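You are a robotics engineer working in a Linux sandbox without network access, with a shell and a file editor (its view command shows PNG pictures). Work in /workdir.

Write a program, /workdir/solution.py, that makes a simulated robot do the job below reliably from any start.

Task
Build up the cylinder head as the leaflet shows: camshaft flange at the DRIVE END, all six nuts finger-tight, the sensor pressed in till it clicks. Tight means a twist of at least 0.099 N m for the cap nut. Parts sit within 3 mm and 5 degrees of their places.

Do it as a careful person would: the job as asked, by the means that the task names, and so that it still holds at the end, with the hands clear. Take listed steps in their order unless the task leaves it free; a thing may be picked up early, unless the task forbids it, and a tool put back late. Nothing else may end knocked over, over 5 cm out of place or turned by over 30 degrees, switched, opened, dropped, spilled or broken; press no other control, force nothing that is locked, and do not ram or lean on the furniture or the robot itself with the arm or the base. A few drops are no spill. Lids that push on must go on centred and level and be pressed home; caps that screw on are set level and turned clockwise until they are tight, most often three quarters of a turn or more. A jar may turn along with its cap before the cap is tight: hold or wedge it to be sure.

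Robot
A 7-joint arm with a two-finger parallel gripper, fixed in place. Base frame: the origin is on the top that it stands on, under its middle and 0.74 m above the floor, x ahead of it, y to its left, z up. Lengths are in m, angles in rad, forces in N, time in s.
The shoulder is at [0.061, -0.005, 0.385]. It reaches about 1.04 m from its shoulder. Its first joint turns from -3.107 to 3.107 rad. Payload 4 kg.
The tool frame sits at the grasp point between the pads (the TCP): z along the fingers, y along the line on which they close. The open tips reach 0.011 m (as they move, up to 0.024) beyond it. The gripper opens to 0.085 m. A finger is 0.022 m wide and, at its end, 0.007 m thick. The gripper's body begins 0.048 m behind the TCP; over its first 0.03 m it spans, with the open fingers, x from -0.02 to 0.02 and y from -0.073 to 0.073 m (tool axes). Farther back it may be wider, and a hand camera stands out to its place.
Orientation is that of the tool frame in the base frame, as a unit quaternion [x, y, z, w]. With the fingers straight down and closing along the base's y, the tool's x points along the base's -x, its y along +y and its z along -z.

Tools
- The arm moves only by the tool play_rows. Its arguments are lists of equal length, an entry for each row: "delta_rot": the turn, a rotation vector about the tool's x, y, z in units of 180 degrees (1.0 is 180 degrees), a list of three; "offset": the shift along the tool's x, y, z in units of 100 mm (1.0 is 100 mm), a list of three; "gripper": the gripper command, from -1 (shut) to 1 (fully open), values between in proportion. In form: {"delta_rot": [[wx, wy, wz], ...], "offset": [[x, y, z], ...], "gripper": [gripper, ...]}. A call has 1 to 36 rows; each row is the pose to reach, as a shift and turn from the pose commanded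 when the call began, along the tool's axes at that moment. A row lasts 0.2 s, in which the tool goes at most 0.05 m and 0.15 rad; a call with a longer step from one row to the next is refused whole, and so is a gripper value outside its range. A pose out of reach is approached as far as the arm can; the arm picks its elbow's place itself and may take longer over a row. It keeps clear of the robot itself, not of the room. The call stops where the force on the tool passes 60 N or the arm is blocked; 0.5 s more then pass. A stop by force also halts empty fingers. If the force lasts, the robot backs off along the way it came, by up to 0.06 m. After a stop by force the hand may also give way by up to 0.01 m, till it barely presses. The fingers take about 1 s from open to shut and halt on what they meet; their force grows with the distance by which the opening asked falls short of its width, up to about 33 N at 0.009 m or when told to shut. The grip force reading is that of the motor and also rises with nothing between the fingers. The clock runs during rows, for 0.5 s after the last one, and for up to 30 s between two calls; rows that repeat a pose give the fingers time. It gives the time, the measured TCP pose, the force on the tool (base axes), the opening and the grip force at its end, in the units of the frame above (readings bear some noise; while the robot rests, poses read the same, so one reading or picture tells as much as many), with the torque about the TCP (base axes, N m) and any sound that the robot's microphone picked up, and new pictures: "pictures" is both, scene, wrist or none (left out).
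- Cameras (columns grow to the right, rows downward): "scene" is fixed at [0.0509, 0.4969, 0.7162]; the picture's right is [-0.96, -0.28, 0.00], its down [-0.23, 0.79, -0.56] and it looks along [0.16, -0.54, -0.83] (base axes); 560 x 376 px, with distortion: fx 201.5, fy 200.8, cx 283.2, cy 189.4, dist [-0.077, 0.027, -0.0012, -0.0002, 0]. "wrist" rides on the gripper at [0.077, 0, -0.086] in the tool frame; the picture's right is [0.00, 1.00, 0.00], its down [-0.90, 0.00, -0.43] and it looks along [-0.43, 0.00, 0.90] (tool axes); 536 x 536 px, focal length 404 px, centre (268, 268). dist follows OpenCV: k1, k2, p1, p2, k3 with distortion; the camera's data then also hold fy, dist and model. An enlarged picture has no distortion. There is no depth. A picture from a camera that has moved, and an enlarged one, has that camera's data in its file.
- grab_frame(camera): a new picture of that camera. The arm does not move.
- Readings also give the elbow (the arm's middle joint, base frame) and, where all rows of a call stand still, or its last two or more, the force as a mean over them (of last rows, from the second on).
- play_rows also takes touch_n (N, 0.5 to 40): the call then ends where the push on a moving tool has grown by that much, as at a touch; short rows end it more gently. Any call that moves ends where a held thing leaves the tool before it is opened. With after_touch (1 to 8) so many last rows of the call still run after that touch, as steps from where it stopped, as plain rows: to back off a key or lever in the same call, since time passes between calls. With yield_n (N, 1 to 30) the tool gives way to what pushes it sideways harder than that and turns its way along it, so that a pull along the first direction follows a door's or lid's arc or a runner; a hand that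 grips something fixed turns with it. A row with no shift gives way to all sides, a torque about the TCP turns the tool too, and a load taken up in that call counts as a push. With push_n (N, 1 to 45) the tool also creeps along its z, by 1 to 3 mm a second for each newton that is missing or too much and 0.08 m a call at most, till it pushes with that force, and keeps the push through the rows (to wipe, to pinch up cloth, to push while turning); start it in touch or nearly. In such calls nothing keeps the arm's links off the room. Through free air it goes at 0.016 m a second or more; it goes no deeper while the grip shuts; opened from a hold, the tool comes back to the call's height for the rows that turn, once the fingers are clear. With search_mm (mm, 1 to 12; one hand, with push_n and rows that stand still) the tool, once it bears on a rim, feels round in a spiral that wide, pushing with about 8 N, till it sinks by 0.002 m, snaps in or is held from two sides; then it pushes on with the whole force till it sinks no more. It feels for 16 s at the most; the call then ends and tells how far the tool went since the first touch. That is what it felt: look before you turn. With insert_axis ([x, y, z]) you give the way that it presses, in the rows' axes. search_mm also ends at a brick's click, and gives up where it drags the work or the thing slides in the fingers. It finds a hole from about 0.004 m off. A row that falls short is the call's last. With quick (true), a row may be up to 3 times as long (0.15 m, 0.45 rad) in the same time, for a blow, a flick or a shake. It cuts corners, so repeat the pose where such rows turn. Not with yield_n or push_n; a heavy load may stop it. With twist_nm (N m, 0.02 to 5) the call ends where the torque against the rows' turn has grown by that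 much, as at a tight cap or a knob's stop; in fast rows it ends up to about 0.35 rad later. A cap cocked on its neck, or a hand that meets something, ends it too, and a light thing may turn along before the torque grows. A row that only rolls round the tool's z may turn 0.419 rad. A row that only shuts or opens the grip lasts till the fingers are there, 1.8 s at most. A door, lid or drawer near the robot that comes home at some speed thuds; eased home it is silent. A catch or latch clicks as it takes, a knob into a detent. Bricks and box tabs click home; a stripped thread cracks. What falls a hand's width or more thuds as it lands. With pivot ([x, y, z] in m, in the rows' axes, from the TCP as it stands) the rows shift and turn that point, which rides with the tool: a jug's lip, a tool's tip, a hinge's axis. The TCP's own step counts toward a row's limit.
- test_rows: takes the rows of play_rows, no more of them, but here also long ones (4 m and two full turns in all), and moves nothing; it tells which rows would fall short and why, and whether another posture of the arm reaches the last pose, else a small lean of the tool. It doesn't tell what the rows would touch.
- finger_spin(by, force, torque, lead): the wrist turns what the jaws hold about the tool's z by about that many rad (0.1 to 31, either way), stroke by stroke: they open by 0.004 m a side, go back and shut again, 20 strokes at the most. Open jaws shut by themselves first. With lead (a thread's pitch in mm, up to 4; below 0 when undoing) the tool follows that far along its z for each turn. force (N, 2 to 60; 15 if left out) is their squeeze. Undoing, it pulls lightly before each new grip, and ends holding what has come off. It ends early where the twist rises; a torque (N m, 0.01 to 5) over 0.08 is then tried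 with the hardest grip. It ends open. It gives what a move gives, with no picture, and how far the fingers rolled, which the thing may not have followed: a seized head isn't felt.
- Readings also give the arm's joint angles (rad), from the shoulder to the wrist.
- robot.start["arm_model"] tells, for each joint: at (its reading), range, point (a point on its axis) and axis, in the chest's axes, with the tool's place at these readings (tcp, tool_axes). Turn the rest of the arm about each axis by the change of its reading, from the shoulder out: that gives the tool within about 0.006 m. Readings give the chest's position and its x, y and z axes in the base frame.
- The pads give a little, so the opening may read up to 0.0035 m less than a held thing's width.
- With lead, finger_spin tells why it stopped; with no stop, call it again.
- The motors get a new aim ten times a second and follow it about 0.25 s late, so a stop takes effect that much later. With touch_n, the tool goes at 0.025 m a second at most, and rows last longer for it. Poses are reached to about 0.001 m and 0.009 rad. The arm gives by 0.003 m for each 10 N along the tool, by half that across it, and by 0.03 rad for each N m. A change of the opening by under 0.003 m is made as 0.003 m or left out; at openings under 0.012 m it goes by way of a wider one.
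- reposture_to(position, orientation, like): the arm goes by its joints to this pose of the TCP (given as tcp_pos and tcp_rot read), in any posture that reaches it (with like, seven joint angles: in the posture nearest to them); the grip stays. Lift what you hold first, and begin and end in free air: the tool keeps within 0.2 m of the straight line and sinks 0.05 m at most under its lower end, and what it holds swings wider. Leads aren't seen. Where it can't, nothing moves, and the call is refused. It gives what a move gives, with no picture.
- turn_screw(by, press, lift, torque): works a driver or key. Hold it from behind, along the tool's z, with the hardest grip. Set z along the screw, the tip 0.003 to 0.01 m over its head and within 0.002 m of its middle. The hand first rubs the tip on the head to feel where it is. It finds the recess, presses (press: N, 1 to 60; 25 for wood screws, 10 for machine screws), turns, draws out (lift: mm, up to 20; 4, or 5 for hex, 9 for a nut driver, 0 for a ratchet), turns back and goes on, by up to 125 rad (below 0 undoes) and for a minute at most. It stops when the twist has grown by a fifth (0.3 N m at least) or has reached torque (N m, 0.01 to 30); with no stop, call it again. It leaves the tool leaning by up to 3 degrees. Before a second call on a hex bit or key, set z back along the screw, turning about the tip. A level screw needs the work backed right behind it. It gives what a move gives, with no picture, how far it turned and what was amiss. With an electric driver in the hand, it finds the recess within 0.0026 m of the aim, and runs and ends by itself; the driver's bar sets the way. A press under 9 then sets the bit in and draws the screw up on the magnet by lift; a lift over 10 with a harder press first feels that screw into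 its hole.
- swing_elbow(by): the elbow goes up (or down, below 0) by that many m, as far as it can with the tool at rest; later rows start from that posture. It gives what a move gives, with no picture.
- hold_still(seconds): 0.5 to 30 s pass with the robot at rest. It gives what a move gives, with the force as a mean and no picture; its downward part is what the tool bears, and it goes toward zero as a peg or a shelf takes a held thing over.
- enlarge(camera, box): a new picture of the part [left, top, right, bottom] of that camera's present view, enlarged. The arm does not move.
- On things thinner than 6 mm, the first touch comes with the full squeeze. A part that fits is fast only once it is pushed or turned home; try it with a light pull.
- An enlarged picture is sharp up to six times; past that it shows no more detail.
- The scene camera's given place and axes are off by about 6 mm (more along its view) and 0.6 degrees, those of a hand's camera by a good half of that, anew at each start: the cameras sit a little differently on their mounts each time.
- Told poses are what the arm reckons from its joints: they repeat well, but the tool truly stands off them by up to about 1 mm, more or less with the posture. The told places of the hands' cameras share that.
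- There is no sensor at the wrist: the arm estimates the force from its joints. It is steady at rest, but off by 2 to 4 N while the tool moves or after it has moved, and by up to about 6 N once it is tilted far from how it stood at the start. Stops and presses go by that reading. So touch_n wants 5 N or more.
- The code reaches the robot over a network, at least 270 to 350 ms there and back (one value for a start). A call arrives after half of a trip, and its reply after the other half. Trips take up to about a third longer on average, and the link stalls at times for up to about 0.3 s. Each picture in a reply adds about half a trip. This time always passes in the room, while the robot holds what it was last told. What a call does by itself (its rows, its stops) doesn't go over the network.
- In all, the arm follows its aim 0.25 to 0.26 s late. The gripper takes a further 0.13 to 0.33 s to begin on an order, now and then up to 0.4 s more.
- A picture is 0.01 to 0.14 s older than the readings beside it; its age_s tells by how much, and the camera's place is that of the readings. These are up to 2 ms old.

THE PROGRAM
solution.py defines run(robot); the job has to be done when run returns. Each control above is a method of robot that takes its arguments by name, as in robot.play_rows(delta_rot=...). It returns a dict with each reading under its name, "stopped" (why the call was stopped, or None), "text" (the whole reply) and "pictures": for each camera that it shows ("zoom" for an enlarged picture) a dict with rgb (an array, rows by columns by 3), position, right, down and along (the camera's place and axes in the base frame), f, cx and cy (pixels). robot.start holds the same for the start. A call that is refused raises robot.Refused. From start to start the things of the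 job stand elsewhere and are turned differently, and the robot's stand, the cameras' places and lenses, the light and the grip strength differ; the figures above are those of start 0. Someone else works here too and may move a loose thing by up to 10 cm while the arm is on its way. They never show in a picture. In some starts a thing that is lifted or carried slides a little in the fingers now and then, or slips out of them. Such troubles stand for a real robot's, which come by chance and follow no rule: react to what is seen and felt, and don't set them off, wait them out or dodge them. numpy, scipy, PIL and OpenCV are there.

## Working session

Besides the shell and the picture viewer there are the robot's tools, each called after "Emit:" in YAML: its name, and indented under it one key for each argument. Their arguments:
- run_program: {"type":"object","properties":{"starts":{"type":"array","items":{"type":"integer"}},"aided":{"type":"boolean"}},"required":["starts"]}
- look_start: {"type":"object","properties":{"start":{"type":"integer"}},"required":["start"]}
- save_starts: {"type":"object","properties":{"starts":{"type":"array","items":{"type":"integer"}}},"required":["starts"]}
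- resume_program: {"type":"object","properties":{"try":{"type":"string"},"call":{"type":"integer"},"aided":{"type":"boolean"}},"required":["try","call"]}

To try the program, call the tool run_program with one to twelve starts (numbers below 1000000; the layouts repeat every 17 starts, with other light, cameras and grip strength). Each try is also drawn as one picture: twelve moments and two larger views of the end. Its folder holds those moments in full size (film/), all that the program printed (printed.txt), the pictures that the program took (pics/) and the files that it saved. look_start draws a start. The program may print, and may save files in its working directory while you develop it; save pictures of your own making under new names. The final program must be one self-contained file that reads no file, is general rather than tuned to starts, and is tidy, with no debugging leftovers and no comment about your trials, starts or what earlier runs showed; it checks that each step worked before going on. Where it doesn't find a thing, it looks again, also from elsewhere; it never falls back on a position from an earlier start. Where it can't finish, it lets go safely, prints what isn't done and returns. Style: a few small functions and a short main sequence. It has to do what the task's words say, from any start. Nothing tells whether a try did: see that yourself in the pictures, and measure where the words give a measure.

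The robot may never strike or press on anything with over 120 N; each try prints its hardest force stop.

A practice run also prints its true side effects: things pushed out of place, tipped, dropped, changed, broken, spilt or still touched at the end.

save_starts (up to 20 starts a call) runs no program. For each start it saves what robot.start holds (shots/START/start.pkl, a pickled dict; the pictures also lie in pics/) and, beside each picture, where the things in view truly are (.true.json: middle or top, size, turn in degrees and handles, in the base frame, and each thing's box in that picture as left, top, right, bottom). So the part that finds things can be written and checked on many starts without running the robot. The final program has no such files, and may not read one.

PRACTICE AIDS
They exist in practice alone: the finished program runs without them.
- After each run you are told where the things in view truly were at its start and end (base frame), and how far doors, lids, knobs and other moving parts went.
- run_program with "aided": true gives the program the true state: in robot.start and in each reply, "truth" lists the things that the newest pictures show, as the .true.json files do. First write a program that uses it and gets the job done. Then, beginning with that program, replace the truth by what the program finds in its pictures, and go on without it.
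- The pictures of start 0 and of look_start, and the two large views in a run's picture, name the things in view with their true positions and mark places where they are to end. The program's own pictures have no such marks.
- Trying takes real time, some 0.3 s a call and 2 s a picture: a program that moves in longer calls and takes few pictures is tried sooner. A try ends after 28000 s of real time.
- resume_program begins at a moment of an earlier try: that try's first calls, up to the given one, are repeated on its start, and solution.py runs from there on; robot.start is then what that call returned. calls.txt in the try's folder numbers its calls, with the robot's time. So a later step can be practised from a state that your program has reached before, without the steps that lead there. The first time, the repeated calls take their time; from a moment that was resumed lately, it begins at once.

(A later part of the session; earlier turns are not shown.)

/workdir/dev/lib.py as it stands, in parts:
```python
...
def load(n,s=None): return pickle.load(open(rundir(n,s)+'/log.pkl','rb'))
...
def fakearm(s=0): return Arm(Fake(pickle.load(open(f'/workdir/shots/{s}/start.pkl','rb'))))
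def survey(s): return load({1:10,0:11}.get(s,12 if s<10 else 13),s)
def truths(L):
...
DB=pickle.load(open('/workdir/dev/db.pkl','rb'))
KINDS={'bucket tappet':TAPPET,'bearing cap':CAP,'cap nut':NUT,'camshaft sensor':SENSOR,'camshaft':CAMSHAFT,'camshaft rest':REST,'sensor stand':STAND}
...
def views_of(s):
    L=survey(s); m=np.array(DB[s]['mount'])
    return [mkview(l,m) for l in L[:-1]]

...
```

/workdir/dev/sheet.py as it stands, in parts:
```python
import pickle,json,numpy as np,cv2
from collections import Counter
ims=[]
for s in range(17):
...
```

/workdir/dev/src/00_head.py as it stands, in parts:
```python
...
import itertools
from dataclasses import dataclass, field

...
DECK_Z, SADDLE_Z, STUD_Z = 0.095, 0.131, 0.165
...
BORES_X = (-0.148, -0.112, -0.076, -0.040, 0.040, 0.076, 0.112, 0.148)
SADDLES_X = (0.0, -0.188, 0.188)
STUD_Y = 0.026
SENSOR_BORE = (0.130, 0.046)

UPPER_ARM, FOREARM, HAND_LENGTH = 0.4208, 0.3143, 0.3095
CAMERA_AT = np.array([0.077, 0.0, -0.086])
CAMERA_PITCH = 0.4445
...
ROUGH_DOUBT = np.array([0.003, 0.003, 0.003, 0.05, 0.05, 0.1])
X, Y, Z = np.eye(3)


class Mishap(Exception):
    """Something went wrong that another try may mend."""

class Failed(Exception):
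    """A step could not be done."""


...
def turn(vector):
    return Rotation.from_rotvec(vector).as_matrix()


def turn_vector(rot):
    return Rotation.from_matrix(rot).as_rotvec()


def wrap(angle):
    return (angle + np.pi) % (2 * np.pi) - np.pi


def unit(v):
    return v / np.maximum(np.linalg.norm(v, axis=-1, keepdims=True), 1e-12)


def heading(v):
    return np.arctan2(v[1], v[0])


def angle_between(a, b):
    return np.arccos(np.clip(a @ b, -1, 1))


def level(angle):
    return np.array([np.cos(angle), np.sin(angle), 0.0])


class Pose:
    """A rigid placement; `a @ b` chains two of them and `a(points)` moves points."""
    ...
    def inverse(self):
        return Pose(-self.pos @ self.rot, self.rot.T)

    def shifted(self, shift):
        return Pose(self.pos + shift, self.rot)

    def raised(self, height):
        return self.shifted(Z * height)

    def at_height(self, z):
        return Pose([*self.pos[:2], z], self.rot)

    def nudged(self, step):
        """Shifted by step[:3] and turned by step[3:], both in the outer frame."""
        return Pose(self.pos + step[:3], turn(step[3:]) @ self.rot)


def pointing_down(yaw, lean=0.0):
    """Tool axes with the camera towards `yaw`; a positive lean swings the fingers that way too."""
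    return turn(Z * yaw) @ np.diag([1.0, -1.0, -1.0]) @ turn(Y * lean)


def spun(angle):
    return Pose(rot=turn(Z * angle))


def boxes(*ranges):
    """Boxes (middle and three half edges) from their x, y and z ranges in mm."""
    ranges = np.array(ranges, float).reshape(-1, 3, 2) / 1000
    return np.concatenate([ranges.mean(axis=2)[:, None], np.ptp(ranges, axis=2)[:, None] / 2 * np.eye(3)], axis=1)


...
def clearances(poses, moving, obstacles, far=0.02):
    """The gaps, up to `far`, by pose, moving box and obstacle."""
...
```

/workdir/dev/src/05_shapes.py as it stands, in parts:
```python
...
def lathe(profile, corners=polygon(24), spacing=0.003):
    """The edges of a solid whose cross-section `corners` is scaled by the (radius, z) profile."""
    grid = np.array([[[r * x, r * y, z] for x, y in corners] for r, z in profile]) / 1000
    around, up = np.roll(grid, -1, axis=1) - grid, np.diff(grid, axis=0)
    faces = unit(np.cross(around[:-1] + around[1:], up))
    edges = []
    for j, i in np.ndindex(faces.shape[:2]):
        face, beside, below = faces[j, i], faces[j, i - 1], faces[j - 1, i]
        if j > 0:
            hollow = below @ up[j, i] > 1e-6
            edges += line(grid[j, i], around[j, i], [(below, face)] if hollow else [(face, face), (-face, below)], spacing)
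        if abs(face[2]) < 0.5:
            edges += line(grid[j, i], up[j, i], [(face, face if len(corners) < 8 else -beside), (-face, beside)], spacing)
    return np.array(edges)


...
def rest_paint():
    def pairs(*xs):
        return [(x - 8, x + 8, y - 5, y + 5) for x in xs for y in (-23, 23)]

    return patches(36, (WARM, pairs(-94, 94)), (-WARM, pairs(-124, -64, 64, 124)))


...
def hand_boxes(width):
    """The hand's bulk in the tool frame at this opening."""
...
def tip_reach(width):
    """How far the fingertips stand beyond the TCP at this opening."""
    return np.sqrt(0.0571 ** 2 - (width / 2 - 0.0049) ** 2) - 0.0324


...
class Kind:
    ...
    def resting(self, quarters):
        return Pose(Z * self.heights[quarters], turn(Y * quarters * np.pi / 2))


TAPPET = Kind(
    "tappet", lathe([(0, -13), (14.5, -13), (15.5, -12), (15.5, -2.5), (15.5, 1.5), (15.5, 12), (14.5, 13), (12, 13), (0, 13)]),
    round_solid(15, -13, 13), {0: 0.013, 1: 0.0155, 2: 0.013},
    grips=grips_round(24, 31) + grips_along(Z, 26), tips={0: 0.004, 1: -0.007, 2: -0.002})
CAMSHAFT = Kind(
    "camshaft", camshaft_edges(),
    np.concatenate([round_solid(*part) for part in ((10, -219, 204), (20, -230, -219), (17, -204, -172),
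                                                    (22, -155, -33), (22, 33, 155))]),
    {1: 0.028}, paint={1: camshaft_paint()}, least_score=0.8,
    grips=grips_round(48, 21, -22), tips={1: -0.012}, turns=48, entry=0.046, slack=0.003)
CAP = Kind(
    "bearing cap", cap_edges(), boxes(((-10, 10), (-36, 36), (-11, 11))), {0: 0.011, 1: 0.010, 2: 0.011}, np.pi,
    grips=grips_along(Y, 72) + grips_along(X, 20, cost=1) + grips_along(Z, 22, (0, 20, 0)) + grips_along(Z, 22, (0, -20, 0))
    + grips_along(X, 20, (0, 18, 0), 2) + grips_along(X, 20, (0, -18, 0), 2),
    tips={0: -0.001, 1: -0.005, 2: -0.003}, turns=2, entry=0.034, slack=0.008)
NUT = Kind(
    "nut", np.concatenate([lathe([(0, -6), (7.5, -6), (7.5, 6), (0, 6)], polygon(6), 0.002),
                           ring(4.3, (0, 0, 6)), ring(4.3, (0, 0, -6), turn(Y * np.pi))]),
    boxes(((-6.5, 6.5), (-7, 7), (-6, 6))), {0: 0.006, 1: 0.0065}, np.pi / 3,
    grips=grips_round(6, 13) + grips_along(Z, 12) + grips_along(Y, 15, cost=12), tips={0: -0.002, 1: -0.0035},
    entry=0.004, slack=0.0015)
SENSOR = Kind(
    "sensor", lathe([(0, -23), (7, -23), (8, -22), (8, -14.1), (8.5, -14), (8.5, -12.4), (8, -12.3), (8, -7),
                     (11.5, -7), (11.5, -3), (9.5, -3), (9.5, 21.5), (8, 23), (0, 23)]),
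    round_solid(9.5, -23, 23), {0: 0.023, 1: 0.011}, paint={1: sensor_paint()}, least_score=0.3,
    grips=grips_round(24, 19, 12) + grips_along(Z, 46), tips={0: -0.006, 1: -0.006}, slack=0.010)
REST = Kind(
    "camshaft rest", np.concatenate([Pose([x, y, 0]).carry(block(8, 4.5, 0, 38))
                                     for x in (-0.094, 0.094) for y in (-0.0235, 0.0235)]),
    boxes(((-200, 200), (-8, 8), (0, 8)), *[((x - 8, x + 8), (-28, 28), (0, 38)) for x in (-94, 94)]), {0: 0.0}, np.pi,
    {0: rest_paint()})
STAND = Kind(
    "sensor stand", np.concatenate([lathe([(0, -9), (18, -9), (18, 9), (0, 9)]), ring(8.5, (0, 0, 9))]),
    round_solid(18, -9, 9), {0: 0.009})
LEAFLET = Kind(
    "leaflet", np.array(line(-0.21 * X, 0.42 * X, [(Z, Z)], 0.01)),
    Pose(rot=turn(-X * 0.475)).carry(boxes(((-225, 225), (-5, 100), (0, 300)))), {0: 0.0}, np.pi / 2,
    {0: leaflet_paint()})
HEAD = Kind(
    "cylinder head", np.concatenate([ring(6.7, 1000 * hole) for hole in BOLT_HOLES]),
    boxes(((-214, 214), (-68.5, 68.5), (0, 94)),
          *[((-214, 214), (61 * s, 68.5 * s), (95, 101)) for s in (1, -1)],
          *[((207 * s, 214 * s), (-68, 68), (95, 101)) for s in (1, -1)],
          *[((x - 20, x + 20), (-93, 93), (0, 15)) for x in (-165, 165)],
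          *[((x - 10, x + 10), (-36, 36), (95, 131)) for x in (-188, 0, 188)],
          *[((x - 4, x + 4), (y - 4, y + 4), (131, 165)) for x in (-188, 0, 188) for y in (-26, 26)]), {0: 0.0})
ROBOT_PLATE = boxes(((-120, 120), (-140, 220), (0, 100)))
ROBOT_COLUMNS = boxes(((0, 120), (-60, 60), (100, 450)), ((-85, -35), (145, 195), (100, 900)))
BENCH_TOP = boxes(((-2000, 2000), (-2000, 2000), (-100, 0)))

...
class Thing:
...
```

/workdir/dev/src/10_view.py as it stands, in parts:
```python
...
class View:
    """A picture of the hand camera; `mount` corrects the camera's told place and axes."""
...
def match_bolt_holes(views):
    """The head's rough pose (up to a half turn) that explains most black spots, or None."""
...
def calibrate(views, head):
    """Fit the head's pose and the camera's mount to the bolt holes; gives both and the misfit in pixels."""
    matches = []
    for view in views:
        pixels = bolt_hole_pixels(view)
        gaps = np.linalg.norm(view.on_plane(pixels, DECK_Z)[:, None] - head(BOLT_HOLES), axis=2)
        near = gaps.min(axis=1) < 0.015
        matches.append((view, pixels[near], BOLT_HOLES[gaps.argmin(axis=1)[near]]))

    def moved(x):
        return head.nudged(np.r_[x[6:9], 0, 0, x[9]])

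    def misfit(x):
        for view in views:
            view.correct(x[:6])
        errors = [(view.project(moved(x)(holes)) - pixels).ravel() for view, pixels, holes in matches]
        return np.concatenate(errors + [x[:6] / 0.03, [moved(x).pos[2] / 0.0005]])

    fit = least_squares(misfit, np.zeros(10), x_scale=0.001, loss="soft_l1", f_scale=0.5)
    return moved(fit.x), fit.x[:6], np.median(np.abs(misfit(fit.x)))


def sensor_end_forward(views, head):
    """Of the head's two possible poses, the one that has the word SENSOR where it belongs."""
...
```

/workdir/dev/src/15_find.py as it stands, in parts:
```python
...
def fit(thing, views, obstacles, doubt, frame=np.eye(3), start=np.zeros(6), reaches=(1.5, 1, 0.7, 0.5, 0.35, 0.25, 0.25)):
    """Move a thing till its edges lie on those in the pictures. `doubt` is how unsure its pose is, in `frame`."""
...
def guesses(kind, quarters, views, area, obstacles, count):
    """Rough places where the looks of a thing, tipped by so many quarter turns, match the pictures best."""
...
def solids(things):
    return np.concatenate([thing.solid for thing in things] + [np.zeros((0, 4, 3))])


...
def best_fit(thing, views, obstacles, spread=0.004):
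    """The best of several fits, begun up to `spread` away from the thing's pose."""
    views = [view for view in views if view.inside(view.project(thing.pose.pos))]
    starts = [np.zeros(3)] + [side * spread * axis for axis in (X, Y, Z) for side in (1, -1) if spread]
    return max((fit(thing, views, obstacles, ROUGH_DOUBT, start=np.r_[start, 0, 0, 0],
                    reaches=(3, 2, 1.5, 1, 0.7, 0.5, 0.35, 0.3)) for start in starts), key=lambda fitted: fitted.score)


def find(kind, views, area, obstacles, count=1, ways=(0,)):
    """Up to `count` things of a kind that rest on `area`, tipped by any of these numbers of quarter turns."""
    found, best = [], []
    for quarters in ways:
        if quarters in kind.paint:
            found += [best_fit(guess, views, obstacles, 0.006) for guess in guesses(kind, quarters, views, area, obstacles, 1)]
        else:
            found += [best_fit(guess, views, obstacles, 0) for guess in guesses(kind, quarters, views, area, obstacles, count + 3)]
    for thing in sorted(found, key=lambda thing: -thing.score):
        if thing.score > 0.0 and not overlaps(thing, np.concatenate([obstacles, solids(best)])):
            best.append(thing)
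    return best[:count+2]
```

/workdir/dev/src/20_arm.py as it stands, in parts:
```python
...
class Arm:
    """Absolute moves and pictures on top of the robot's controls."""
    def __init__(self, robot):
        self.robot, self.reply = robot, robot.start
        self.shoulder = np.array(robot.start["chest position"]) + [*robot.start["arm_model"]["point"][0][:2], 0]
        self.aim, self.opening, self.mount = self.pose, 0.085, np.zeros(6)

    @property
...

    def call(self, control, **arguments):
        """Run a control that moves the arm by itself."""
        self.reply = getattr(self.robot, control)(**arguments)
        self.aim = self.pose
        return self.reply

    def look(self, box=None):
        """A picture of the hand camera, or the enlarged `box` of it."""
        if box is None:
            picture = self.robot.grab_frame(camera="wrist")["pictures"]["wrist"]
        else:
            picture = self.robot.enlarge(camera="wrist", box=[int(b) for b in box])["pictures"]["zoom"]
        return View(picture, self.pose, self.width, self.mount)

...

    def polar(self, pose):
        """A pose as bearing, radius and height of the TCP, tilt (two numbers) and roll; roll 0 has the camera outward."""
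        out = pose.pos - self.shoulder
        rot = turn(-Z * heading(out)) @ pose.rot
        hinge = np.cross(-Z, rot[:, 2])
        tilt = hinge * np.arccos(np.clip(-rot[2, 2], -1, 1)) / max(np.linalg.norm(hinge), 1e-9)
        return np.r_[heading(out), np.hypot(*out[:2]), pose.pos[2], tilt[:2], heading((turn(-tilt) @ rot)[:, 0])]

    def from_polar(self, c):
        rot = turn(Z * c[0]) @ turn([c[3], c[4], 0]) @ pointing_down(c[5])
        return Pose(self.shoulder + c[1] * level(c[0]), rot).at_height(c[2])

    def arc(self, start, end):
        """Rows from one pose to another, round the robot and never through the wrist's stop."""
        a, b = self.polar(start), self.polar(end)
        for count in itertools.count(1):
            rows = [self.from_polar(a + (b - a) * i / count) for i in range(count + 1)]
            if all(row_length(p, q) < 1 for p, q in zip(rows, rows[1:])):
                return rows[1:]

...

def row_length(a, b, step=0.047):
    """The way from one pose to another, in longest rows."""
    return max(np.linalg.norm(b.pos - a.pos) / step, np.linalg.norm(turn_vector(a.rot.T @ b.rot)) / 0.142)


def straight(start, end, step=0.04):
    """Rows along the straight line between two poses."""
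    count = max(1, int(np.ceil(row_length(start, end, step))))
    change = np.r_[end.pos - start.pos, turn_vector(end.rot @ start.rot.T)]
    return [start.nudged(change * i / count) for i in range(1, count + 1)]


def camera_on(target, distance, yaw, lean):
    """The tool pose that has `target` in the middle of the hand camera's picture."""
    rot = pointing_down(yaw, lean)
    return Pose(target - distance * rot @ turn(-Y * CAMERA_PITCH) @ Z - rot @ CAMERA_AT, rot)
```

```bash
cd /workdir && python3 - <<'E'
p='/workdir/dev/src/05_shapes.py'; s=open(p).read()
s=s.replace("(-face, beside)], spacing)","(-face, beside)], spacing / 2)")
s=s.replace("""          *[((x - 10, x + 10), (-36, 36), (95, 131))""","""          *[((x - 8, x + 8), (-90, 90), (15, 21)) for x in (-165, 165)],
          *[((x - 10, x + 10), (-36, 36), (95, 131))""")
s=s.replace("least_score=0.8","least_score=0.22").replace("least_score=0.3,","least_score=0.13,").replace("{0: rest_paint()})","{0: rest_paint()}, 0.2)")
open(p,'w').write(s)
p='/workdir/dev/src/15_find.py'; s=open(p).read()
s=s.replace("thing.score > 0.0 and","thing.score > kind.least_score and").replace("best[:count+2]","best[:count]")
open(p,'w').write(s)

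p='/workdir/dev/src/20_arm.py'; s=open(p).read()
a=s.index('    def call(self'); b=s.index('    def look(')
s=s[:a]+s[b:]
a=s.index('    def look('); b=s.index('    def polar(')
s=s[:a]+'''    def look(self):
        return View(self.robot.grab_frame(camera="wrist")["pictures"]["wrist"], self.pose, self.width, self.mount)

    def wrist(self, pose):
        """The way from the shoulder to the wrist."""
        return pose.pos - HAND_LENGTH * pose.rot[:, 2] - self.shoulder

    def strain(self, pose):
        """How near a pose takes the arm, elbow up, to its limits; infinite beyond them."""
        reach = self.wrist(pose)
        span = np.linalg.norm(reach)
        if not 0.25 < span < 0.725 or np.hypot(*reach[:2]) < 0.15:
            return np.inf
        bend = np.arccos((span ** 2 - UPPER_ARM ** 2 - FOREARM ** 2) / (2 * UPPER_ARM * FOREARM))
        pitch = np.arccos(reach[2] / span) - np.arctan2(FOREARM * np.sin(bend), UPPER_ARM + FOREARM * np.cos(bend))
        hand = turn(-Y * (pitch + bend)) @ turn(-Z * heading(reach)) @ pose.rot
        swivel = np.arctan(hand[1, 2] / (hand[0, 2] + 1e-9)) if hand[2, 2] < 0.97 else 0.0
        last_joint = wrap(swivel - heading([hand[1, 1] + hand[0, 0], hand[1, 0] - hand[0, 1]]) + np.pi)
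        roll = max(abs(self.polar(pose)[5]), abs(last_joint))
        eye = np.linalg.norm(self.shoulder + reach - self.robot.start["pictures"]["scene"]["position"])
        margins = np.array([(span - 0.25) / 0.02, (0.725 - span) / 0.03, (1.95 - np.arccos(np.clip(hand[2, 2], -1, 1))) / 0.2,
                            (2.9 - roll) / 0.4, (1.6 - heading(reach)) / 0.2, (eye - 0.1) / 0.06])
        return np.inf if margins.min() < 0 else 3 * (np.clip(1 - margins, 0, 1) ** 2).sum() + 0.2 * roll

'''+s[b:]
a=s.index('    def arc('); b=s.index('def row_length')
s=s[:a]+'''    def arc(self, end):
        """Poses from here to `end`, round the robot and never through the wrist's stop."""
        a, b = self.polar(self.aim), self.polar(end)
        a[5] -= 2 * np.pi * round((a[5] - self.reply["joint angles"][6]) / (2 * np.pi))
        for count in itertools.count(1):
            poses = [self.from_polar(a + (b - a) * i / count) for i in range(count + 1)]
            if all(row_length(p, q) < 1 for p, q in zip(poses, poses[1:])):
                return [self.aim] + [self.within_reach(pose) for pose in poses[1:-1]] + [end]

    def within_reach(self, pose):
        reach = self.wrist(pose) * [1, 1, 0]
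        return pose.shifted(unit(reach) * np.clip(np.linalg.norm(reach), 0.25, 0.7) - reach)

    def play(self, rows, **options):
        """Pass through these poses; gives the reason for a stop, or None."""
        for i in range(0, len(rows), 36):
            steps, last = [self.aim.inverse() @ row for row in rows[i:i + 36]], rows[i:i + 36][-1]
            self.reply = self.robot.play_rows(
                delta_rot=[(turn_vector(s.rot) / np.pi).tolist() for s in steps],
                offset=[(s.pos * 10).tolist() for s in steps],
                gripper=[float(np.clip(self.opening / 0.0425 - 1, -1, 1))] * len(steps), **options)
            stop = self.reply["stopped"] or ("out of reach" if "short by" in self.reply["text"] else None)
            if stop and "on the row's line" in self.reply["text"] and "touch_n" in options:
                way = unit(last.pos - self.aim.pos)
                self.aim = last.shifted(way * (way @ (self.pose.pos - last.pos)))
            elif stop or "push_n" in options or (self.in_doubt and row_length(last, self.pose) > 0.03):
                self.aim = self.pose
                self.in_doubt = True
            else:
                self.aim = last.nudged(0.3 * difference(last, self.pose)) if self.in_doubt else last
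            if stop:
                return stop
        return None

    def move(self, *poses, step=0.047):
        """Go through free air, along straight lines from pose to pose."""
        stop = self.play([row for a, b in zip((self.aim, *poses), poses) for row in straight(a, b, step)])
        if stop:
            raise Mishap(stop)

    def feel(self, pose, force=6):
        """Go straight towards a pose till something is touched; tells whether it was."""
        return bool(self.play(straight(self.aim, pose, 0.01), touch_n=force))

    def push(self, force, rows=2, **options):
        """Press straight down."""
        self.play([self.aim] * rows, push_n=force, insert_axis=(-self.aim.rot[2]).tolist(), **options)

    def grip(self, opening):
        self.opening = opening
        self.play([self.aim])

    def raise_elbow(self):
        if abs(self.reply["joint angles"][2]) > 0.7:
            self.reply = self.robot.swing_elbow(by=0.2)
            self.aim, self.in_doubt = self.pose, True


def difference(a, b):
    """The nudge that takes pose a to pose b."""
    return np.r_[b.pos - a.pos, turn_vector(b.rot @ a.rot.T)]


'''+s[b:]
s=s.replace('''    change = np.r_[end.pos - start.pos, turn_vector(end.rot @ start.rot.T)]
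    return [start.nudged(change * i / count)''','''    return [start.nudged(difference(start, end) * i / count)''')
s=s.replace("self.pose, 0.085, np.zeros(6)","self.pose, 0.085, np.zeros(6)\n        self.in_doubt = True")
open(p,'w').write(s)
E
cat > dev/src/30_bench.py <<'E'
# ---------------------------------------------------------------- the bench and its survey

PARTS = {CAMSHAFT: 1, CAP: 3, TAPPET: 8, NUT: 6, SENSOR: 1}
SURVEY_SPOTS = ((-0.3, 0.17), (-0.5, 0.05), (-0.33, -0.13), (-0.1, -0.17), (0.13, -0.17), (0.4, -0.1), (0.42, 0.13), (0.1, 0.16))


class Bench:
    """What is known about the things on the bench."""

    def __init__(self):
        self.head, self.fixtures, self.loose, self.fitted, self.spots = Pose(), [], [], [], []

    def obstacles(self, *but):
        things = [thing for thing in self.fixtures + self.loose + self.fitted if thing not in but]
        return np.concatenate([solids(things), ROBOT_PLATE])

    def area(self, middle, half_x, half_y, z=0.0015):
        return np.vstack([[*middle[:2], z], (self.head.rot * [half_x, half_y, 0.001]).T])

    def whole(self):
        return self.area(self.head([0, 0.035, 0]), 0.62, 0.29)

    def missing(self, kind):
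        return PARTS[kind] - sum(thing.kind is kind for thing in self.loose + self.fitted)


def travel(arm, bench, goal, load=np.zeros((0, 4, 3)), step=0.047):
    """Rise, go over to the goal no higher than the things on the way ask, and come down."""
    path = arm.arc(goal)
    moving, obstacles = np.concatenate([hand_boxes(arm.width), load]), np.concatenate([bench.obstacles(), LOW_CLUTTER])
    levels, needed = np.arange(0.45, 0.04, -0.015), []
    for pose in path:
        free = clearances([pose.at_height(z) for z in levels], moving, obstacles).min(axis=(1, 2)) > 0.018
        needed.append(max(pose.pos[2], levels[max(np.argmin(np.r_[free, False]) - 1, 0)]))
    path = [pose.at_height(min(max(needed[:i + 2]), max(needed[max(i - 1, 0):]))) for i, pose in enumerate(path)]
    arm.move(path[0], *path, path[-1], goal, step=step)


def view_from_above(arm, bench, spot, distance):
    """A picture with `spot` in its middle, from as nearly straight above as the arm can."""
    bearing, roll_now = heading(spot - arm.shoulder), arm.polar(arm.aim)[5]
    options = [(camera_on(spot, distance, bearing + roll, lean), 4 * abs(lean - CAMERA_PITCH) + 0.5 * abs(roll - roll_now))
               for roll in np.arange(-2.8, 2.81, 0.4) for lean in (CAMERA_PITCH, 0.22, 0, -0.2)]
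    costs = pose_costs(arm, [pose for pose, _ in options], hand_boxes(0.085), bench.obstacles()) + [c for _, c in options]
    if np.isinf(costs.min()):
        return []
    arm.opening = 0.085
    travel(arm, bench, options[costs.argmin()][0])
    arm.raise_elbow()
    return [arm.look()]


def find_head(arm, bench):
    """Look round till the head shows; then fix its pose and the camera's mount from all sides."""
    side, views = np.sign(arm.reply["joint angles"][6]), []

    def look_down(bearing, radius, height, roll):
        arm.move(*arm.arc(arm.from_polar([bearing, radius, height, 0, 0, side * roll])))
        views.append(arm.look())
        return match_bolt_holes(views)

    arm.raise_elbow()
    fan = itertools.product((0.42, 0.3, 0.55), (0.3, -0.3, 0.8, -0.8, 1.2, -1.3))
    head = next(filter(None, (look_down(bearing, radius, 0.36, 0.6) for radius, bearing in fan)), None)
    if head is None:
        raise Failed("the cylinder head is nowhere to be seen")
    bearing, radius = arm.polar(head)[:2]
    for roll in (2.2, 0.75, -0.75, -2.2):
        head = look_down(bearing, radius, 0.3, roll)
    head, arm.mount = calibrate(views, head)
    bench.head = sensor_end_forward(views, head)
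    return views


def survey(arm, bench):
    """Find the head, what stands round it, and the parts."""
    views = find_head(arm, bench)
    for x, y in SURVEY_SPOTS:
        views += view_from_above(arm, bench, bench.head([x, y, 0]), 0.42)
    bench.head, arm.mount = calibrate(views, bench.head)
    bench.fixtures = [Thing(HEAD, bench.head)]
    bench.fixtures += guesses(LEAFLET, 0, views, bench.area(bench.head([0, 0.285, 0]), 0.6, 0.165), bench.obstacles(), 1)
    bench.fixtures += find(STAND, views, bench.whole(), bench.obstacles())
    rest = find(REST, views, bench.whole(), bench.obstacles())
    for kind in PARTS:
        bench.loose += recognise(bench, kind, views, bench.whole(), [1 if kind in (CAMSHAFT, SENSOR) else 0])
    bench.fixtures += rest
    bench.spots = [(a.pose.pos + b.pose.pos) / 2 * [1, 1, 0] for a, b in itertools.combinations(bench.loose, 2)]


def recognise(bench, kind, views, area, ways):
    """The parts of a kind that are not yet accounted for and show in these pictures."""
    if kind is SENSOR:
        for stand in [thing for thing in bench.fixtures if thing.kind is STAND]:
            sensor = best_fit(Thing(SENSOR, stand.pose.raised(0.016)), views, bench.obstacles())
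            if sensor.score > 0.3:
                return [sensor]
    rests = [thing for thing in bench.fixtures if thing.kind is REST and kind is CAMSHAFT]
    return find(kind, views, area, bench.obstacles(*rests), bench.missing(kind), ways)


def search(arm, bench, kind, near=None):
    """Look for a missing part: round the place where it was last, else over the whole bench."""
    ways = list(kind.heights)
    if near is not None:
        near, views = near * [1, 1, 0], []
        away = np.sign(bench.head.inverse()(near)[1]) * bench.head.rot[:, 1]
        for shift in (0.08 * bench.head.rot[:, 0], -0.08 * bench.head.rot[:, 0], 0.06 * away):
            views += view_from_above(arm, bench, near + shift, 0.4)
        size = 0.35 if kind is CAMSHAFT else 0.18
        found = [thing for z in (0.0015, DECK_Z) for thing in recognise(bench, kind, views, bench.area(near, size, size, z), ways)]
    else:
        views = [view for x, y in SURVEY_SPOTS for view in view_from_above(arm, bench, bench.head([x, y, 0]), 0.42)]
        found = recognise(bench, kind, views, bench.whole(), ways)
    bench.loose += sorted(found, key=lambda thing: -thing.score)[:bench.missing(kind)]


E
cat > dev/src/40_plan.py <<'E'
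# ---------------------------------------------------------------- planning a pick and place

@dataclass
class Move:
    """A way to take a thing and put it somewhere."""
    cost: float
    hold: Pose          # the tool's pose in the thing's frame
    width: float
    opening: float
    goal: Pose = None   # the thing's pose at the end


def pose_costs(arm, poses, moving, obstacles):
    """How awkward and cramped each tool pose is; infinite where it can't be."""
    costs = np.array([arm.strain(pose) for pose in poses])
    obstacles = np.concatenate([obstacles, ROBOT_COLUMNS, BENCH_TOP])
    for chunk in np.array_split(np.flatnonzero(np.isfinite(costs)), len(poses) // 100 + 1):
        if len(chunk):
            gaps = clearances([poses[i] for i in chunk], moving, obstacles, 0.01)
            costs[chunk] += np.where(gaps < -0.001, np.inf, ((0.01 - gaps) / 0.004) ** 2).sum(axis=(1, 2))
    return costs


def holds(thing):
    """All ways to lay the fingers on a thing, as it lies."""
    kind, pose = thing.kind, thing.pose
    upward = max([side * axis for axis in pose.rot.T for side in (1, -1)], key=lambda axis: axis[2])
    for axis, width, point, cost in kind.grips:
        across = pose.rot @ axis
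        if abs(across[2]) > 0.55:
            continue
        down = unit(across * (across @ upward) - upward)
        for lean in np.radians([0] if kind is CAMSHAFT else [0, 8, -8, 15, -15, 22, -22, 30, -30, 45, -45, 60, -60]):
            rot = np.c_[np.cross(across, down), across, down] @ turn(Y * lean)
            corner = [-0.011 * np.clip(lean / (np.pi / 4), -1, 1), 0, tip_reach(width)]
            tool = Pose(pose(point) - kind.tips[thing.quarters] * down - rot @ corner, rot)
            yield Move(cost + 5 * abs(lean) + 5 * abs(across[2]), pose.inverse() @ tool, width, 0.0)


def picks(arm, bench, thing):
    """The holds that can be reached, cheapest first, with a few for each lean."""
    found, obstacles, options = [], bench.obstacles(thing), list(holds(thing))
    for width in {move.width for move in options}:
        moves = [move for move in options if move.width == width]
        for spare, penalty in ((0.016, 0), (0.008, 4)):
            opening = min(width + spare, 0.085)
            hand = np.concatenate([hand_boxes(opening), hand_boxes(width)[0:4:2]])
            costs = pose_costs(arm, [thing.pose @ move.hold for move in moves], hand, obstacles)
            found += [Move(move.cost + cost + penalty + RANDOM.random() / 2, move.hold, width, opening)
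                      for move, cost in zip(moves, costs) if np.isfinite(cost)]
    seen = Counter()
    for move in sorted(found, key=lambda move: move.cost):
        key = (move.width, *np.round((thing.pose @ move.hold).rot[2], 1))
        seen[key] += 1
        if seen[key] <= 2:
            yield move


def best_move(arm, bench, thing, options, goals, lift):
    """The cheapest pair of a hold and a goal; the hand must have room with the thing `lift` above the goal."""
    best, obstacles = Move(np.inf, Pose(), 0, 0), bench.obstacles(thing)
    for move in options:
        usable = [goal for goal in goals if goal.rot[2] @ move.hold.rot[:, 2] < -0.45 and abs(goal.rot[2] @ move.hold.rot[:, 1]) < 0.55]
        if move.cost < best.cost and usable:
            tools = [goal.raised(lift) @ move.hold for goal in usable]
            costs = move.cost + pose_costs(arm, tools, hand_boxes(move.width + 0.008), obstacles)
            costs += [3 * angle_between(tool.rot[:, 2], -Z) + RANDOM.random() / 2 for tool in tools]
            if costs.min() < best.cost:
                best = replace(move, cost=costs.min(), goal=usable[costs.argmin()])
    return best


def free_spots(arm, bench, thing):
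    """Places between the parts where there is room to put a thing down and take it again."""
    probe = boxes(((-20, 20), (-20, 20), (10, 30)))
    room = clearances([Pose(spot) for spot in bench.spots], probe, bench.obstacles(thing), 0.08).min(axis=(1, 2))
    costs = [-4 * gap + max(0, abs(np.linalg.norm((spot - arm.shoulder)[:2]) - 0.48) - 0.08)
             + 0.2 * np.linalg.norm(spot - thing.pose.pos) + 0.03 * RANDOM.random() for spot, gap in zip(bench.spots, room)]
    return [bench.spots[i] for i in np.argsort(costs)[:2]]


def plan(arm, bench, thing, seat):
    """How to move a thing next: into its seat if that can be, else to a free spot, tipping it upright on the way."""
    kind, options = thing.kind, list(picks(arm, bench, thing))
    if not options:
        raise Mishap(f"there is no room to take the {kind.name}")
    if thing.quarters == min(kind.heights):
        seats = [seat @ spun(2 * np.pi * i / kind.turns) for i in range(kind.turns)]
        move = best_move(arm, bench, thing, options, seats, kind.slack / 2)
        if move.cost < options[0].cost + 60:
            return move, True
    moves, spots = [], free_spots(arm, bench, thing)
    for quarters in {max(thing.quarters - 1, min(kind.heights)), thing.quarters}:
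        goals = [Pose(spot) @ spun(yaw) @ kind.resting(quarters) @ spun(half)
                 for spot in spots for yaw in np.arange(12) * np.pi / 6 for half in (0, np.pi)]
        move = best_move(arm, bench, thing, options, goals, 0.008)
        moves.append(replace(move, cost=move.cost + 60 * quarters))
    move = min(moves, key=lambda move: move.cost)
    if move.goal is None:
        raise Mishap(f"there is no way to move the {kind.name}")
    return move, False


E
cat > dev/src/50_handle.py <<'E'
# ---------------------------------------------------------------- handling parts

def look_at(arm, bench, thing):
    """The thing as it shows now, near where it is thought to be; None if it isn't there."""
    views, obstacles = [arm.look()], bench.obstacles(thing)
    seen = [best_fit(thing, views, obstacles)]
    if thing.kind is not CAMSHAFT:
        floor = thing.pose.pos[2] - thing.kind.heights[thing.quarters]
        seen += find(thing.kind, views, bench.area(thing.pose.pos, 0.05, 0.05, floor), obstacles, 1, [thing.quarters])
    best = max(seen, key=lambda other: other.score - 10 * np.linalg.norm(other.pose.pos - thing.pose.pos))
    if best.kind.yaw_span == 0 or best.kind is CAMSHAFT:
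        best.pose = Pose(best.pose.pos, shortest_turn(thing.pose.rot[:, 2], best.pose.rot[:, 2]) @ thing.pose.rot)
    return best if best.score > thing.kind.least_score else None


def approach(arm, bench, thing, seat):
    """Bring the open hand over a thing, looking and planning anew till the plan fits what is seen."""
    for _ in range(4):
        move, final = plan(arm, bench, thing, seat)
        arm.opening = move.opening
        travel(arm, bench, (thing.pose @ move.hold).raised(HOVER))
        seen = look_at(arm, bench, thing)
        if seen is None:
            bench.loose.remove(thing)
            raise Lost(f"the {thing.kind.name} is not where it was", thing.pose.pos)
        change, thing.pose = difference(thing.pose @ move.hold, seen.pose @ move.hold), seen.pose
        if np.linalg.norm(change[:3]) < 0.005 and np.linalg.norm(change[3:]) < 0.15:
            return move, final
    raise Mishap(f"the {thing.kind.name} shows differently at each look")


def grasp(arm, thing, move):
    tool = thing.pose @ move.hold
    if thing.kind is CAMSHAFT:
        tool = tool.shifted(0.005 * thing.pose.rot[:, 2])
    arm.move(tool.raised(HOVER - 0.015))
    if arm.feel(tool, 8) and arm.pose.pos[2] > tool.pos[2] + 0.002:
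        raise Mishap(f"the fingers met something above the {thing.kind.name}")
    arm.grip(0)
    if thing.kind is CAMSHAFT:
        arm.grip(0.029)
        arm.feel(arm.aim.shifted(-0.009 * thing.pose.rot[:, 2]), 5)
        arm.grip(0)
    if not -0.0036 < arm.width - move.width < 0.002:
        arm.grip(move.opening)
        raise Mishap(f"the fingers did not close well on the {thing.kind.name}")
    move.hold = Pose(thing.pose.inverse()(arm.pose.pos), move.hold.rot) if thing.kind is CAMSHAFT else move.hold


def carry(arm, bench, kind, move, goal):
    """Take the held thing to `goal` and see how it sits in the fingers; gives the picture."""
    travel(arm, bench, goal @ move.hold, move.hold.inverse().carry(kind.solid), 0.02 if kind is CAMSHAFT else 0.047)
    view, tool = arm.look(), arm.pose
    starts = [np.r_[-slide * tool.rot[2], 0, 0, 0] for slide in (0, 0.003, 0.006)]
    seen = max((fit(Thing(kind, tool @ move.hold.inverse()), [view], bench.obstacles(), HELD_DOUBT, tool.rot, start)
                for start in starts), key=lambda thing: thing.score)
    print(" held", kind.name, round(seen.score, 2), (difference(move.hold.inverse(), tool.inverse() @ seen.pose) * 1000).round(1))
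    if arm.width < move.width - 0.005:
        raise Mishap("the held thing left the tool")
    if seen.score > kind.least_score:
        move.hold = seen.pose.inverse() @ tool
    return view


def release(arm, move):
    arm.grip(min(move.width + 0.01, 0.085))
    arm.move(arm.aim.raised(HOVER))


def set_aside(arm, bench, kind, move):
    """Put the held thing down on the bench."""
    carry(arm, bench, kind, move, move.goal.raised(0.03))
    tool = move.goal @ move.hold
    arm.move(tool.raised(0.018))
    arm.feel(tool.raised(-0.003))
    bench.loose.append(Thing(kind, move.goal))
    release(arm, move)


def insert(arm, bench, kind, move):
    """Lower the held thing into its seat, feeling for the way in if need be; gives the seat as seen."""
    view = carry(arm, bench, kind, move, move.goal.raised(kind.entry + 0.02))
    head = fit(Thing(HEAD, bench.head), [view], bench.obstacles(), HEAD_DOUBT)
    print(" head", round(head.score, 2), (difference(bench.head, head.pose) * 1000).round(1))
    seat = head.pose @ bench.head.inverse() @ move.goal
    tool = seat @ move.hold
    for _ in range(3):
        arm.move(tool.raised(kind.entry + 0.005))
        arm.feel(tool.raised(-0.003))
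        if arm.pose.pos[2] > tool.pos[2] + kind.slack:
            arm.push(10, search_mm=4)
        print(" left", round(1000 * (arm.pose.pos[2] - tool.pos[2]), 1))
        if arm.pose.pos[2] < tool.pos[2] + kind.slack:
            return seat
        arm.move(arm.aim.at_height(tool.pos[2] + kind.entry + 0.005))
    raise Mishap(f"the {kind.name} does not go in")


def press(arm, bench, spot, force):
    """Press on a spot with the shut fingertips; gives the height at which they come to rest."""
    tools = [Pose(spot - rot[:, 2] * tip_reach(0), rot) for lean in (0, 0.15, -0.15, 0.3, -0.3)
             for rot in [pointing_down(yaw, lean) for yaw in np.arange(12) * np.pi / 6]]
    costs = pose_costs(arm, [tool.raised(0.012) for tool in tools], hand_boxes(0), bench.obstacles())
    tool = tools[np.argmin(costs + [30 * angle_between(tool.rot[:, 2], -Z) for tool in tools])]
    arm.grip(0)
    travel(arm, bench, tool.raised(0.025))
    arm.feel(tool.raised(-0.003))
    arm.push(force, 6)
    print(" pressed", arm.reply["text"][-200:].replace("\n", " | "))
    arm.move(tool.raised(HOVER))
    arm.grip(0.06)


E
cat > dev/src/60_job.py <<'E'
# ---------------------------------------------------------------- the job

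def turning_range(arm, bench, stud, hold):
    """The turns about the stud, clockwise first, through which the hand can go without a break."""
    poses = [stud @ spun(-i * np.pi / 12) @ hold for i in range(25)]
    free = np.isfinite(pose_costs(arm, poses, hand_boxes(0.021), bench.obstacles()))
    return max(np.argmin(np.r_[free, False]) - 1, 0) * np.pi / 12


def stroke(arm, stud, angle, sink, step):
    """Turn the hand clockwise about the stud while it sinks; tells whether the twist stopped it."""
    count = int(np.ceil(abs(angle) / step))
    about = Pose(stud.pos)
    rows = [(about @ spun(-angle * i / count) @ about.inverse() @ arm.aim).raised(-sink * i / count) for i in range(1, count + 1)]
    return arm.play(rows, twist_nm=0.25) if angle > 0 else arm.play(rows)


def run_nut_down(arm, bench, seat):
    """Screw a nut that sits on its stud down, stroke by stroke, till it is tight."""
    stud = Pose(seat.pos).at_height(NUT_TIGHT_Z)
    first = min(turning_range(arm, bench, stud, stud.inverse() @ arm.aim), 3.0)
    if first:
        stroke(arm, stud, first, first * LEAD + 0.0005, 0.14)
    flats, options = heading(arm.pose.rot[:, 1]) + np.pi / 2, []
    for lean in (0, 0.15, -0.15, 0.25, -0.25, 0.35, -0.35):
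        for sixth in range(6):
            rot = pointing_down(flats + sixth * np.pi / 3, lean)
            hold = Pose((0.011 * abs(lean) - 0.002) * Z - rot[:, 2] * tip_reach(0.013), rot)
            sweep = (turning_range(arm, bench, stud, hold) + 0.01) // (np.pi / 3) * np.pi / 3
            options.append((sweep * (1 if lean else 3) - abs(lean), sweep, hold, 0.14 if lean else 0.4))
    _, sweep, hold, step = max(options, key=lambda option: option[0])
    arm.grip(0.022)
    arm.move(arm.aim.raised(0.03))
    travel(arm, bench, (stud @ hold).raised(0.03))
    arm.feel(stud @ hold)
    for _ in range(int(60 / max(sweep, 1))):
        arm.grip(0)
        tight = stroke(arm, stud, sweep, sweep * LEAD + 0.0003, step)
        print(" torque", arm.reply["wrist_torque"])
        arm.grip(0.022)
        if tight:
            return
        stroke(arm, stud, -sweep, -sweep * LEAD - 0.0003, step)
        arm.move(stud @ hold)
    raise Mishap("the nut does not get tight")


def check_seated(arm, bench, kind, seat):
    """Look whether the part is in its place; if it lies askew there, it counts as loose again."""
    view = arm.look()
    head = fit(Thing(HEAD, bench.head), [view], bench.obstacles(), HEAD_DOUBT).pose @ bench.head.inverse()
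    seen = best_fit(Thing(kind, head @ seat), [view], bench.obstacles())
    off = difference(head @ seat, seen.pose)
    print(" seated", kind.name, round(seen.score, 2), (off * 1000).round(1))
    if seen.score < kind.least_score:
        raise Lost(f"the {kind.name} is not in its place", seat.pos)
    if np.linalg.norm(off[:3]) > 0.0028 or angle_between(seen.pose.rot[:, 2], seat.rot[:, 2]) > 0.08:
        bench.loose.insert(0, seen)
        raise Mishap(f"the {kind.name} is not home")


def next_part(arm, bench, kind):
    """The loose part of this kind that has most room round it."""
    for _ in range(2):
        things = [thing for thing in bench.loose if thing.kind is kind]
        if things:
            return max(things, key=lambda thing: 0.01 * RANDOM.random() + 1 * (thing.pose.pos[2] > DECK_Z) + clearances(
                [thing.pose], kind.solid, bench.obstacles(thing), 0.05).min())
        search(arm, bench, kind)
    raise Failed(f"no {kind.name} is to be seen")


def fit_once(arm, bench, kind, seat):
    """Take a part and put it in its seat, by way of the bench if it needs a new grip."""
    thing = next_part(arm, bench, kind)
    for _ in range(5):
        move, final = approach(arm, bench, thing, seat.raised(0.008) if kind is NUT else seat)
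        grasp(arm, thing, move)
        bench.loose.remove(thing)
        try:
            if not final:
                set_aside(arm, bench, kind, move)
                thing = bench.loose[-1]
                continue
            found = insert(arm, bench, kind, move)
        except Mishap as mishap:
            if arm.width < move.width - 0.005 or "left the tool" in str(mishap):
                raise Lost(f"the {kind.name} slipped out of the fingers", arm.pose.pos)
            put_away(arm, bench, kind, move)
            raise
        if kind is NUT:
            run_nut_down(arm, bench, found)
        release(arm, move)
        if kind is SENSOR:
            press(arm, bench, found([0, 0, 0.023]), 45)
        check_seated(arm, bench, kind, Pose(seat.pos, spun(heading(arm.pose.rot[:, 1])).rot if kind is NUT else move.goal.rot))
        return
    raise Mishap(f"the {kind.name} finds no grip that suits its seat")


def put_away(arm, bench, kind, move):
    """Put a held thing that would not go in back on the bench."""
    thing = Thing(kind, arm.pose @ move.hold.inverse())
    goals = [Pose(spot) @ spun(yaw) @ Pose(Z * kind.heights[thing.quarters], thing.pose.rot)
             for spot in free_spots(arm, bench, thing) for yaw in np.arange(12) * np.pi / 6]
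    set_aside(arm, bench, kind, best_move(arm, bench, thing, [move], goals, 0.008))


def fit_part(arm, bench, kind, seat):
    for _ in range(8):
        try:
            fit_once(arm, bench, kind, seat)
            bench.fitted.append(Thing(kind, seat))
            return
        except Mishap as mishap:
            print(f"{mishap}; trying again")
            arm.play(straight(arm.aim, arm.aim.raised(HOVER)))
            if isinstance(mishap, Lost):
                search(arm, bench, kind, mishap.place)
    raise Failed(f"the {kind.name} would not go into its place")


def steps():
    """The parts and their seats in the head's frame, in the leaflet's order."""
    yield from [(TAPPET, Pose([x, 0, DECK_Z - 0.003])) for x in BORES_X]
    yield CAMSHAFT, Pose([0, 0, SADDLE_Z], turn(Y * np.pi / 2))
    yield from [(CAP, Pose([x, 0, SADDLE_Z + 0.011])) for x in SADDLES_X]
    yield from [(NUT, Pose([x, y, NUT_TIGHT_Z])) for x in SADDLES_X for y in (-STUD_Y, STUD_Y)]
    yield SENSOR, Pose([*SENSOR_BORE, DECK_Z + 0.007])


def run(robot):
    arm, bench = Arm(robot), Bench()
    try:
        survey(arm, bench)
        for kind, seat in steps():
            fit_part(arm, bench, kind, bench.head @ seat)
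    except (Failed, Mishap) as reason:
        left = Counter(kind.name for kind, _ in list(steps())[len(bench.fitted):])
        print(f"Stopped: {reason}. Not fitted: {dict(left)}")
    arm.play(straight(arm.aim, arm.aim.at_height(max(arm.aim.pos[2], 0.3))))
E
python3 - <<'E'
p='/workdir/dev/src/00_head.py'; s=open(p).read()
s=s.replace("from dataclasses import dataclass, field","from collections import Counter\nfrom dataclasses import dataclass, field, replace")
s=s.replace("SENSOR_BORE = (0.130, 0.046)\n","SENSOR_BORE = (0.130, 0.046)\nNUT_TIGHT_Z = 0.1593\nLEAD = 0.00125 / (2 * np.pi)\n")
s=s.replace("X, Y, Z = np.eye(3)\n","""HELD_DOUBT = np.array([0.001, 0.0003, 0.002, 0.01, 0.05, 0.01])
HEAD_DOUBT = np.array([0.0007, 0.0007, 0.0007, 0.0002, 0.0002, 0.001])
HOVER = 0.055
X, Y, Z = np.eye(3)
RANDOM = np.random.default_rng(0)
""")
s=s.replace('''class Failed(''','''class Lost(Mishap):
    """A part is no longer where it should be; it was last at `place`."""

    def __init__(self, text, place):
        super().__init__(text)
        self.place = place


class Failed(''')
s=s.replace('''def level(angle)''','''def shortest_turn(a, b):
    return turn(unit(np.cross(a, b)) * angle_between(a, b))


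def level(angle)''')
open(p,'w').write(s)
p='/workdir/dev/src/05_shapes.py'; s=open(p).read()
s=s.replace("BENCH_TOP = boxes(((-2000, 2000), (-2000, 2000), (-100, 0)))","BENCH_TOP = boxes(((-2000, 2000), (-2000, 2000), (-100, -2)))\nLOW_CLUTTER = boxes(((-2000, 2000), (-2000, 2000), (-100, 30)))")
open(p,'w').write(s)
p='/workdir/dev/src/10_view.py'; s=open(p).read()
s=s.replace("; gives both and the misfit in pixels","").replace('''    return moved(fit.x), fit.x[:6], np.median(np.abs(misfit(fit.x)))''','''    misfit(fit.x)
    return moved(fit.x), fit.x[:6]''')
open(p,'w').write(s)
E
dev/build.sh
cat >> dev/lib.py <<'E'
def bench_of(s):
    d=pickle.load(open(f'/workdir/dev/found{s}.pkl','rb')); K={k.name:k for k in KINDS.values()}
    b=Bench(); b.head=Pose(*d['head']); b.fixtures=[Thing(HEAD,b.head),Thing(LEAFLET,Pose(*d['leaf']))]
    for n,p,R,sc in d['things']: (b.loose if K[n] in PARTS else b.fixtures).append(Thing(K[n],Pose(p,R),sc))
    b.spots=[(a.pose.pos + c.pose.pos) / 2 * [1, 1, 0] for a, c in itertools.combinations(b.loose, 2)]
    return b
E
cat > dev/t.py <<'E'
exec(open('/workdir/dev/lib.py').read())
import time
cv2.setNumThreads(1)
for s in map(int,sys.argv[1:]):
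    V=views_of(s); b=Bench(); b.head=sensor_end_forward(V,Pose(*DB[s]['head'])); t0=time.time()
    find_head=lambda a,b:V; view_from_above=lambda *a:[]
    arm=fakearm(s); survey_=eval('''None''')
    SURVEY(arm,b)
    print(s,[b.missing(k) for k in PARTS],[t.kind.name for t in b.fixtures[1:]],f'{time.time()-t0:.0f}s',flush=True)
    leaf=b.fixtures[1].pose
    pickle.dump(dict(head=(b.head.pos,b.head.rot),leaf=(leaf.pos,leaf.rot),things=[(t.kind.name,t.pose.pos,t.pose.rot,t.score) for t in b.loose+b.fixtures[2:]]),open(f'dev/found{s}.pkl','wb'))
E
sed -i 's/^def survey(s): return/SURVEY=survey\ndef survey(s): return/' dev/lib.py
(python3 dev/t.py 0 1 2 3 4 5 6 7 8 > /tmp/a.txt 2>&1 & python3 dev/t.py 9 10 11 12 13 14 15 16 > /tmp/b.txt 2>&1; wait; cat /tmp/a.txt /tmp/b.txt)
```

```text
1255 solution.py
0 [0, 0, 0, 0, 0] ['leaflet', 'sensor stand', 'camshaft rest'] 13s
1 [0, 0, 0, 0, 0] ['leaflet', 'sensor stand', 'camshaft rest'] 15s
2 [0, 0, 0, 0, 0] ['leaflet', 'sensor stand', 'camshaft rest'] 15s
3 [0, 0, 0, 0, 0] ['leaflet', 'sensor stand', 'camshaft rest'] 13s
4 [0, 0, 0, 0, 0] ['leaflet', 'sensor stand', 'camshaft rest'] 20s
5 [0, 0, 0, 0, 0] ['leaflet', 'sensor stand', 'camshaft rest'] 16s
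6 [0, 0, 0, 0, 0] ['leaflet', 'sensor stand', 'camshaft rest'] 15s
7 [0, 0, 0, 0, 0] ['leaflet', 'sensor stand', 'camshaft rest'] 15s
8 [0, 0, 0, 0, 0] ['leaflet', 'sensor stand', 'camshaft rest'] 14s
9 [0, 0, 0, 0, 0] ['leaflet', 'sensor stand', 'camshaft rest'] 15s
10 [0, 0, 0, 0, 0] ['leaflet', 'sensor stand', 'camshaft rest'] 15s
11 [0, 0, 0, 0, 0] ['leaflet', 'sensor stand', 'camshaft rest'] 18s
12 [0, 0, 0, 0, 0] ['leaflet', 'sensor stand', 'camshaft rest'] 14s
13 [0, 0, 0, 0, 0] ['leaflet', 'sensor stand', 'camshaft rest'] 14s
14 [0, 0, 0, 0, 0] ['leaflet', 'sensor stand', 'camshaft rest'] 14s
15 [0, 0, 0, 0, 0] ['leaflet', 'sensor stand', 'camshaft rest'] 13s
16 [0, 0, 0, 1, 0] ['leaflet', 'sensor stand', 'camshaft rest'] 16s
```

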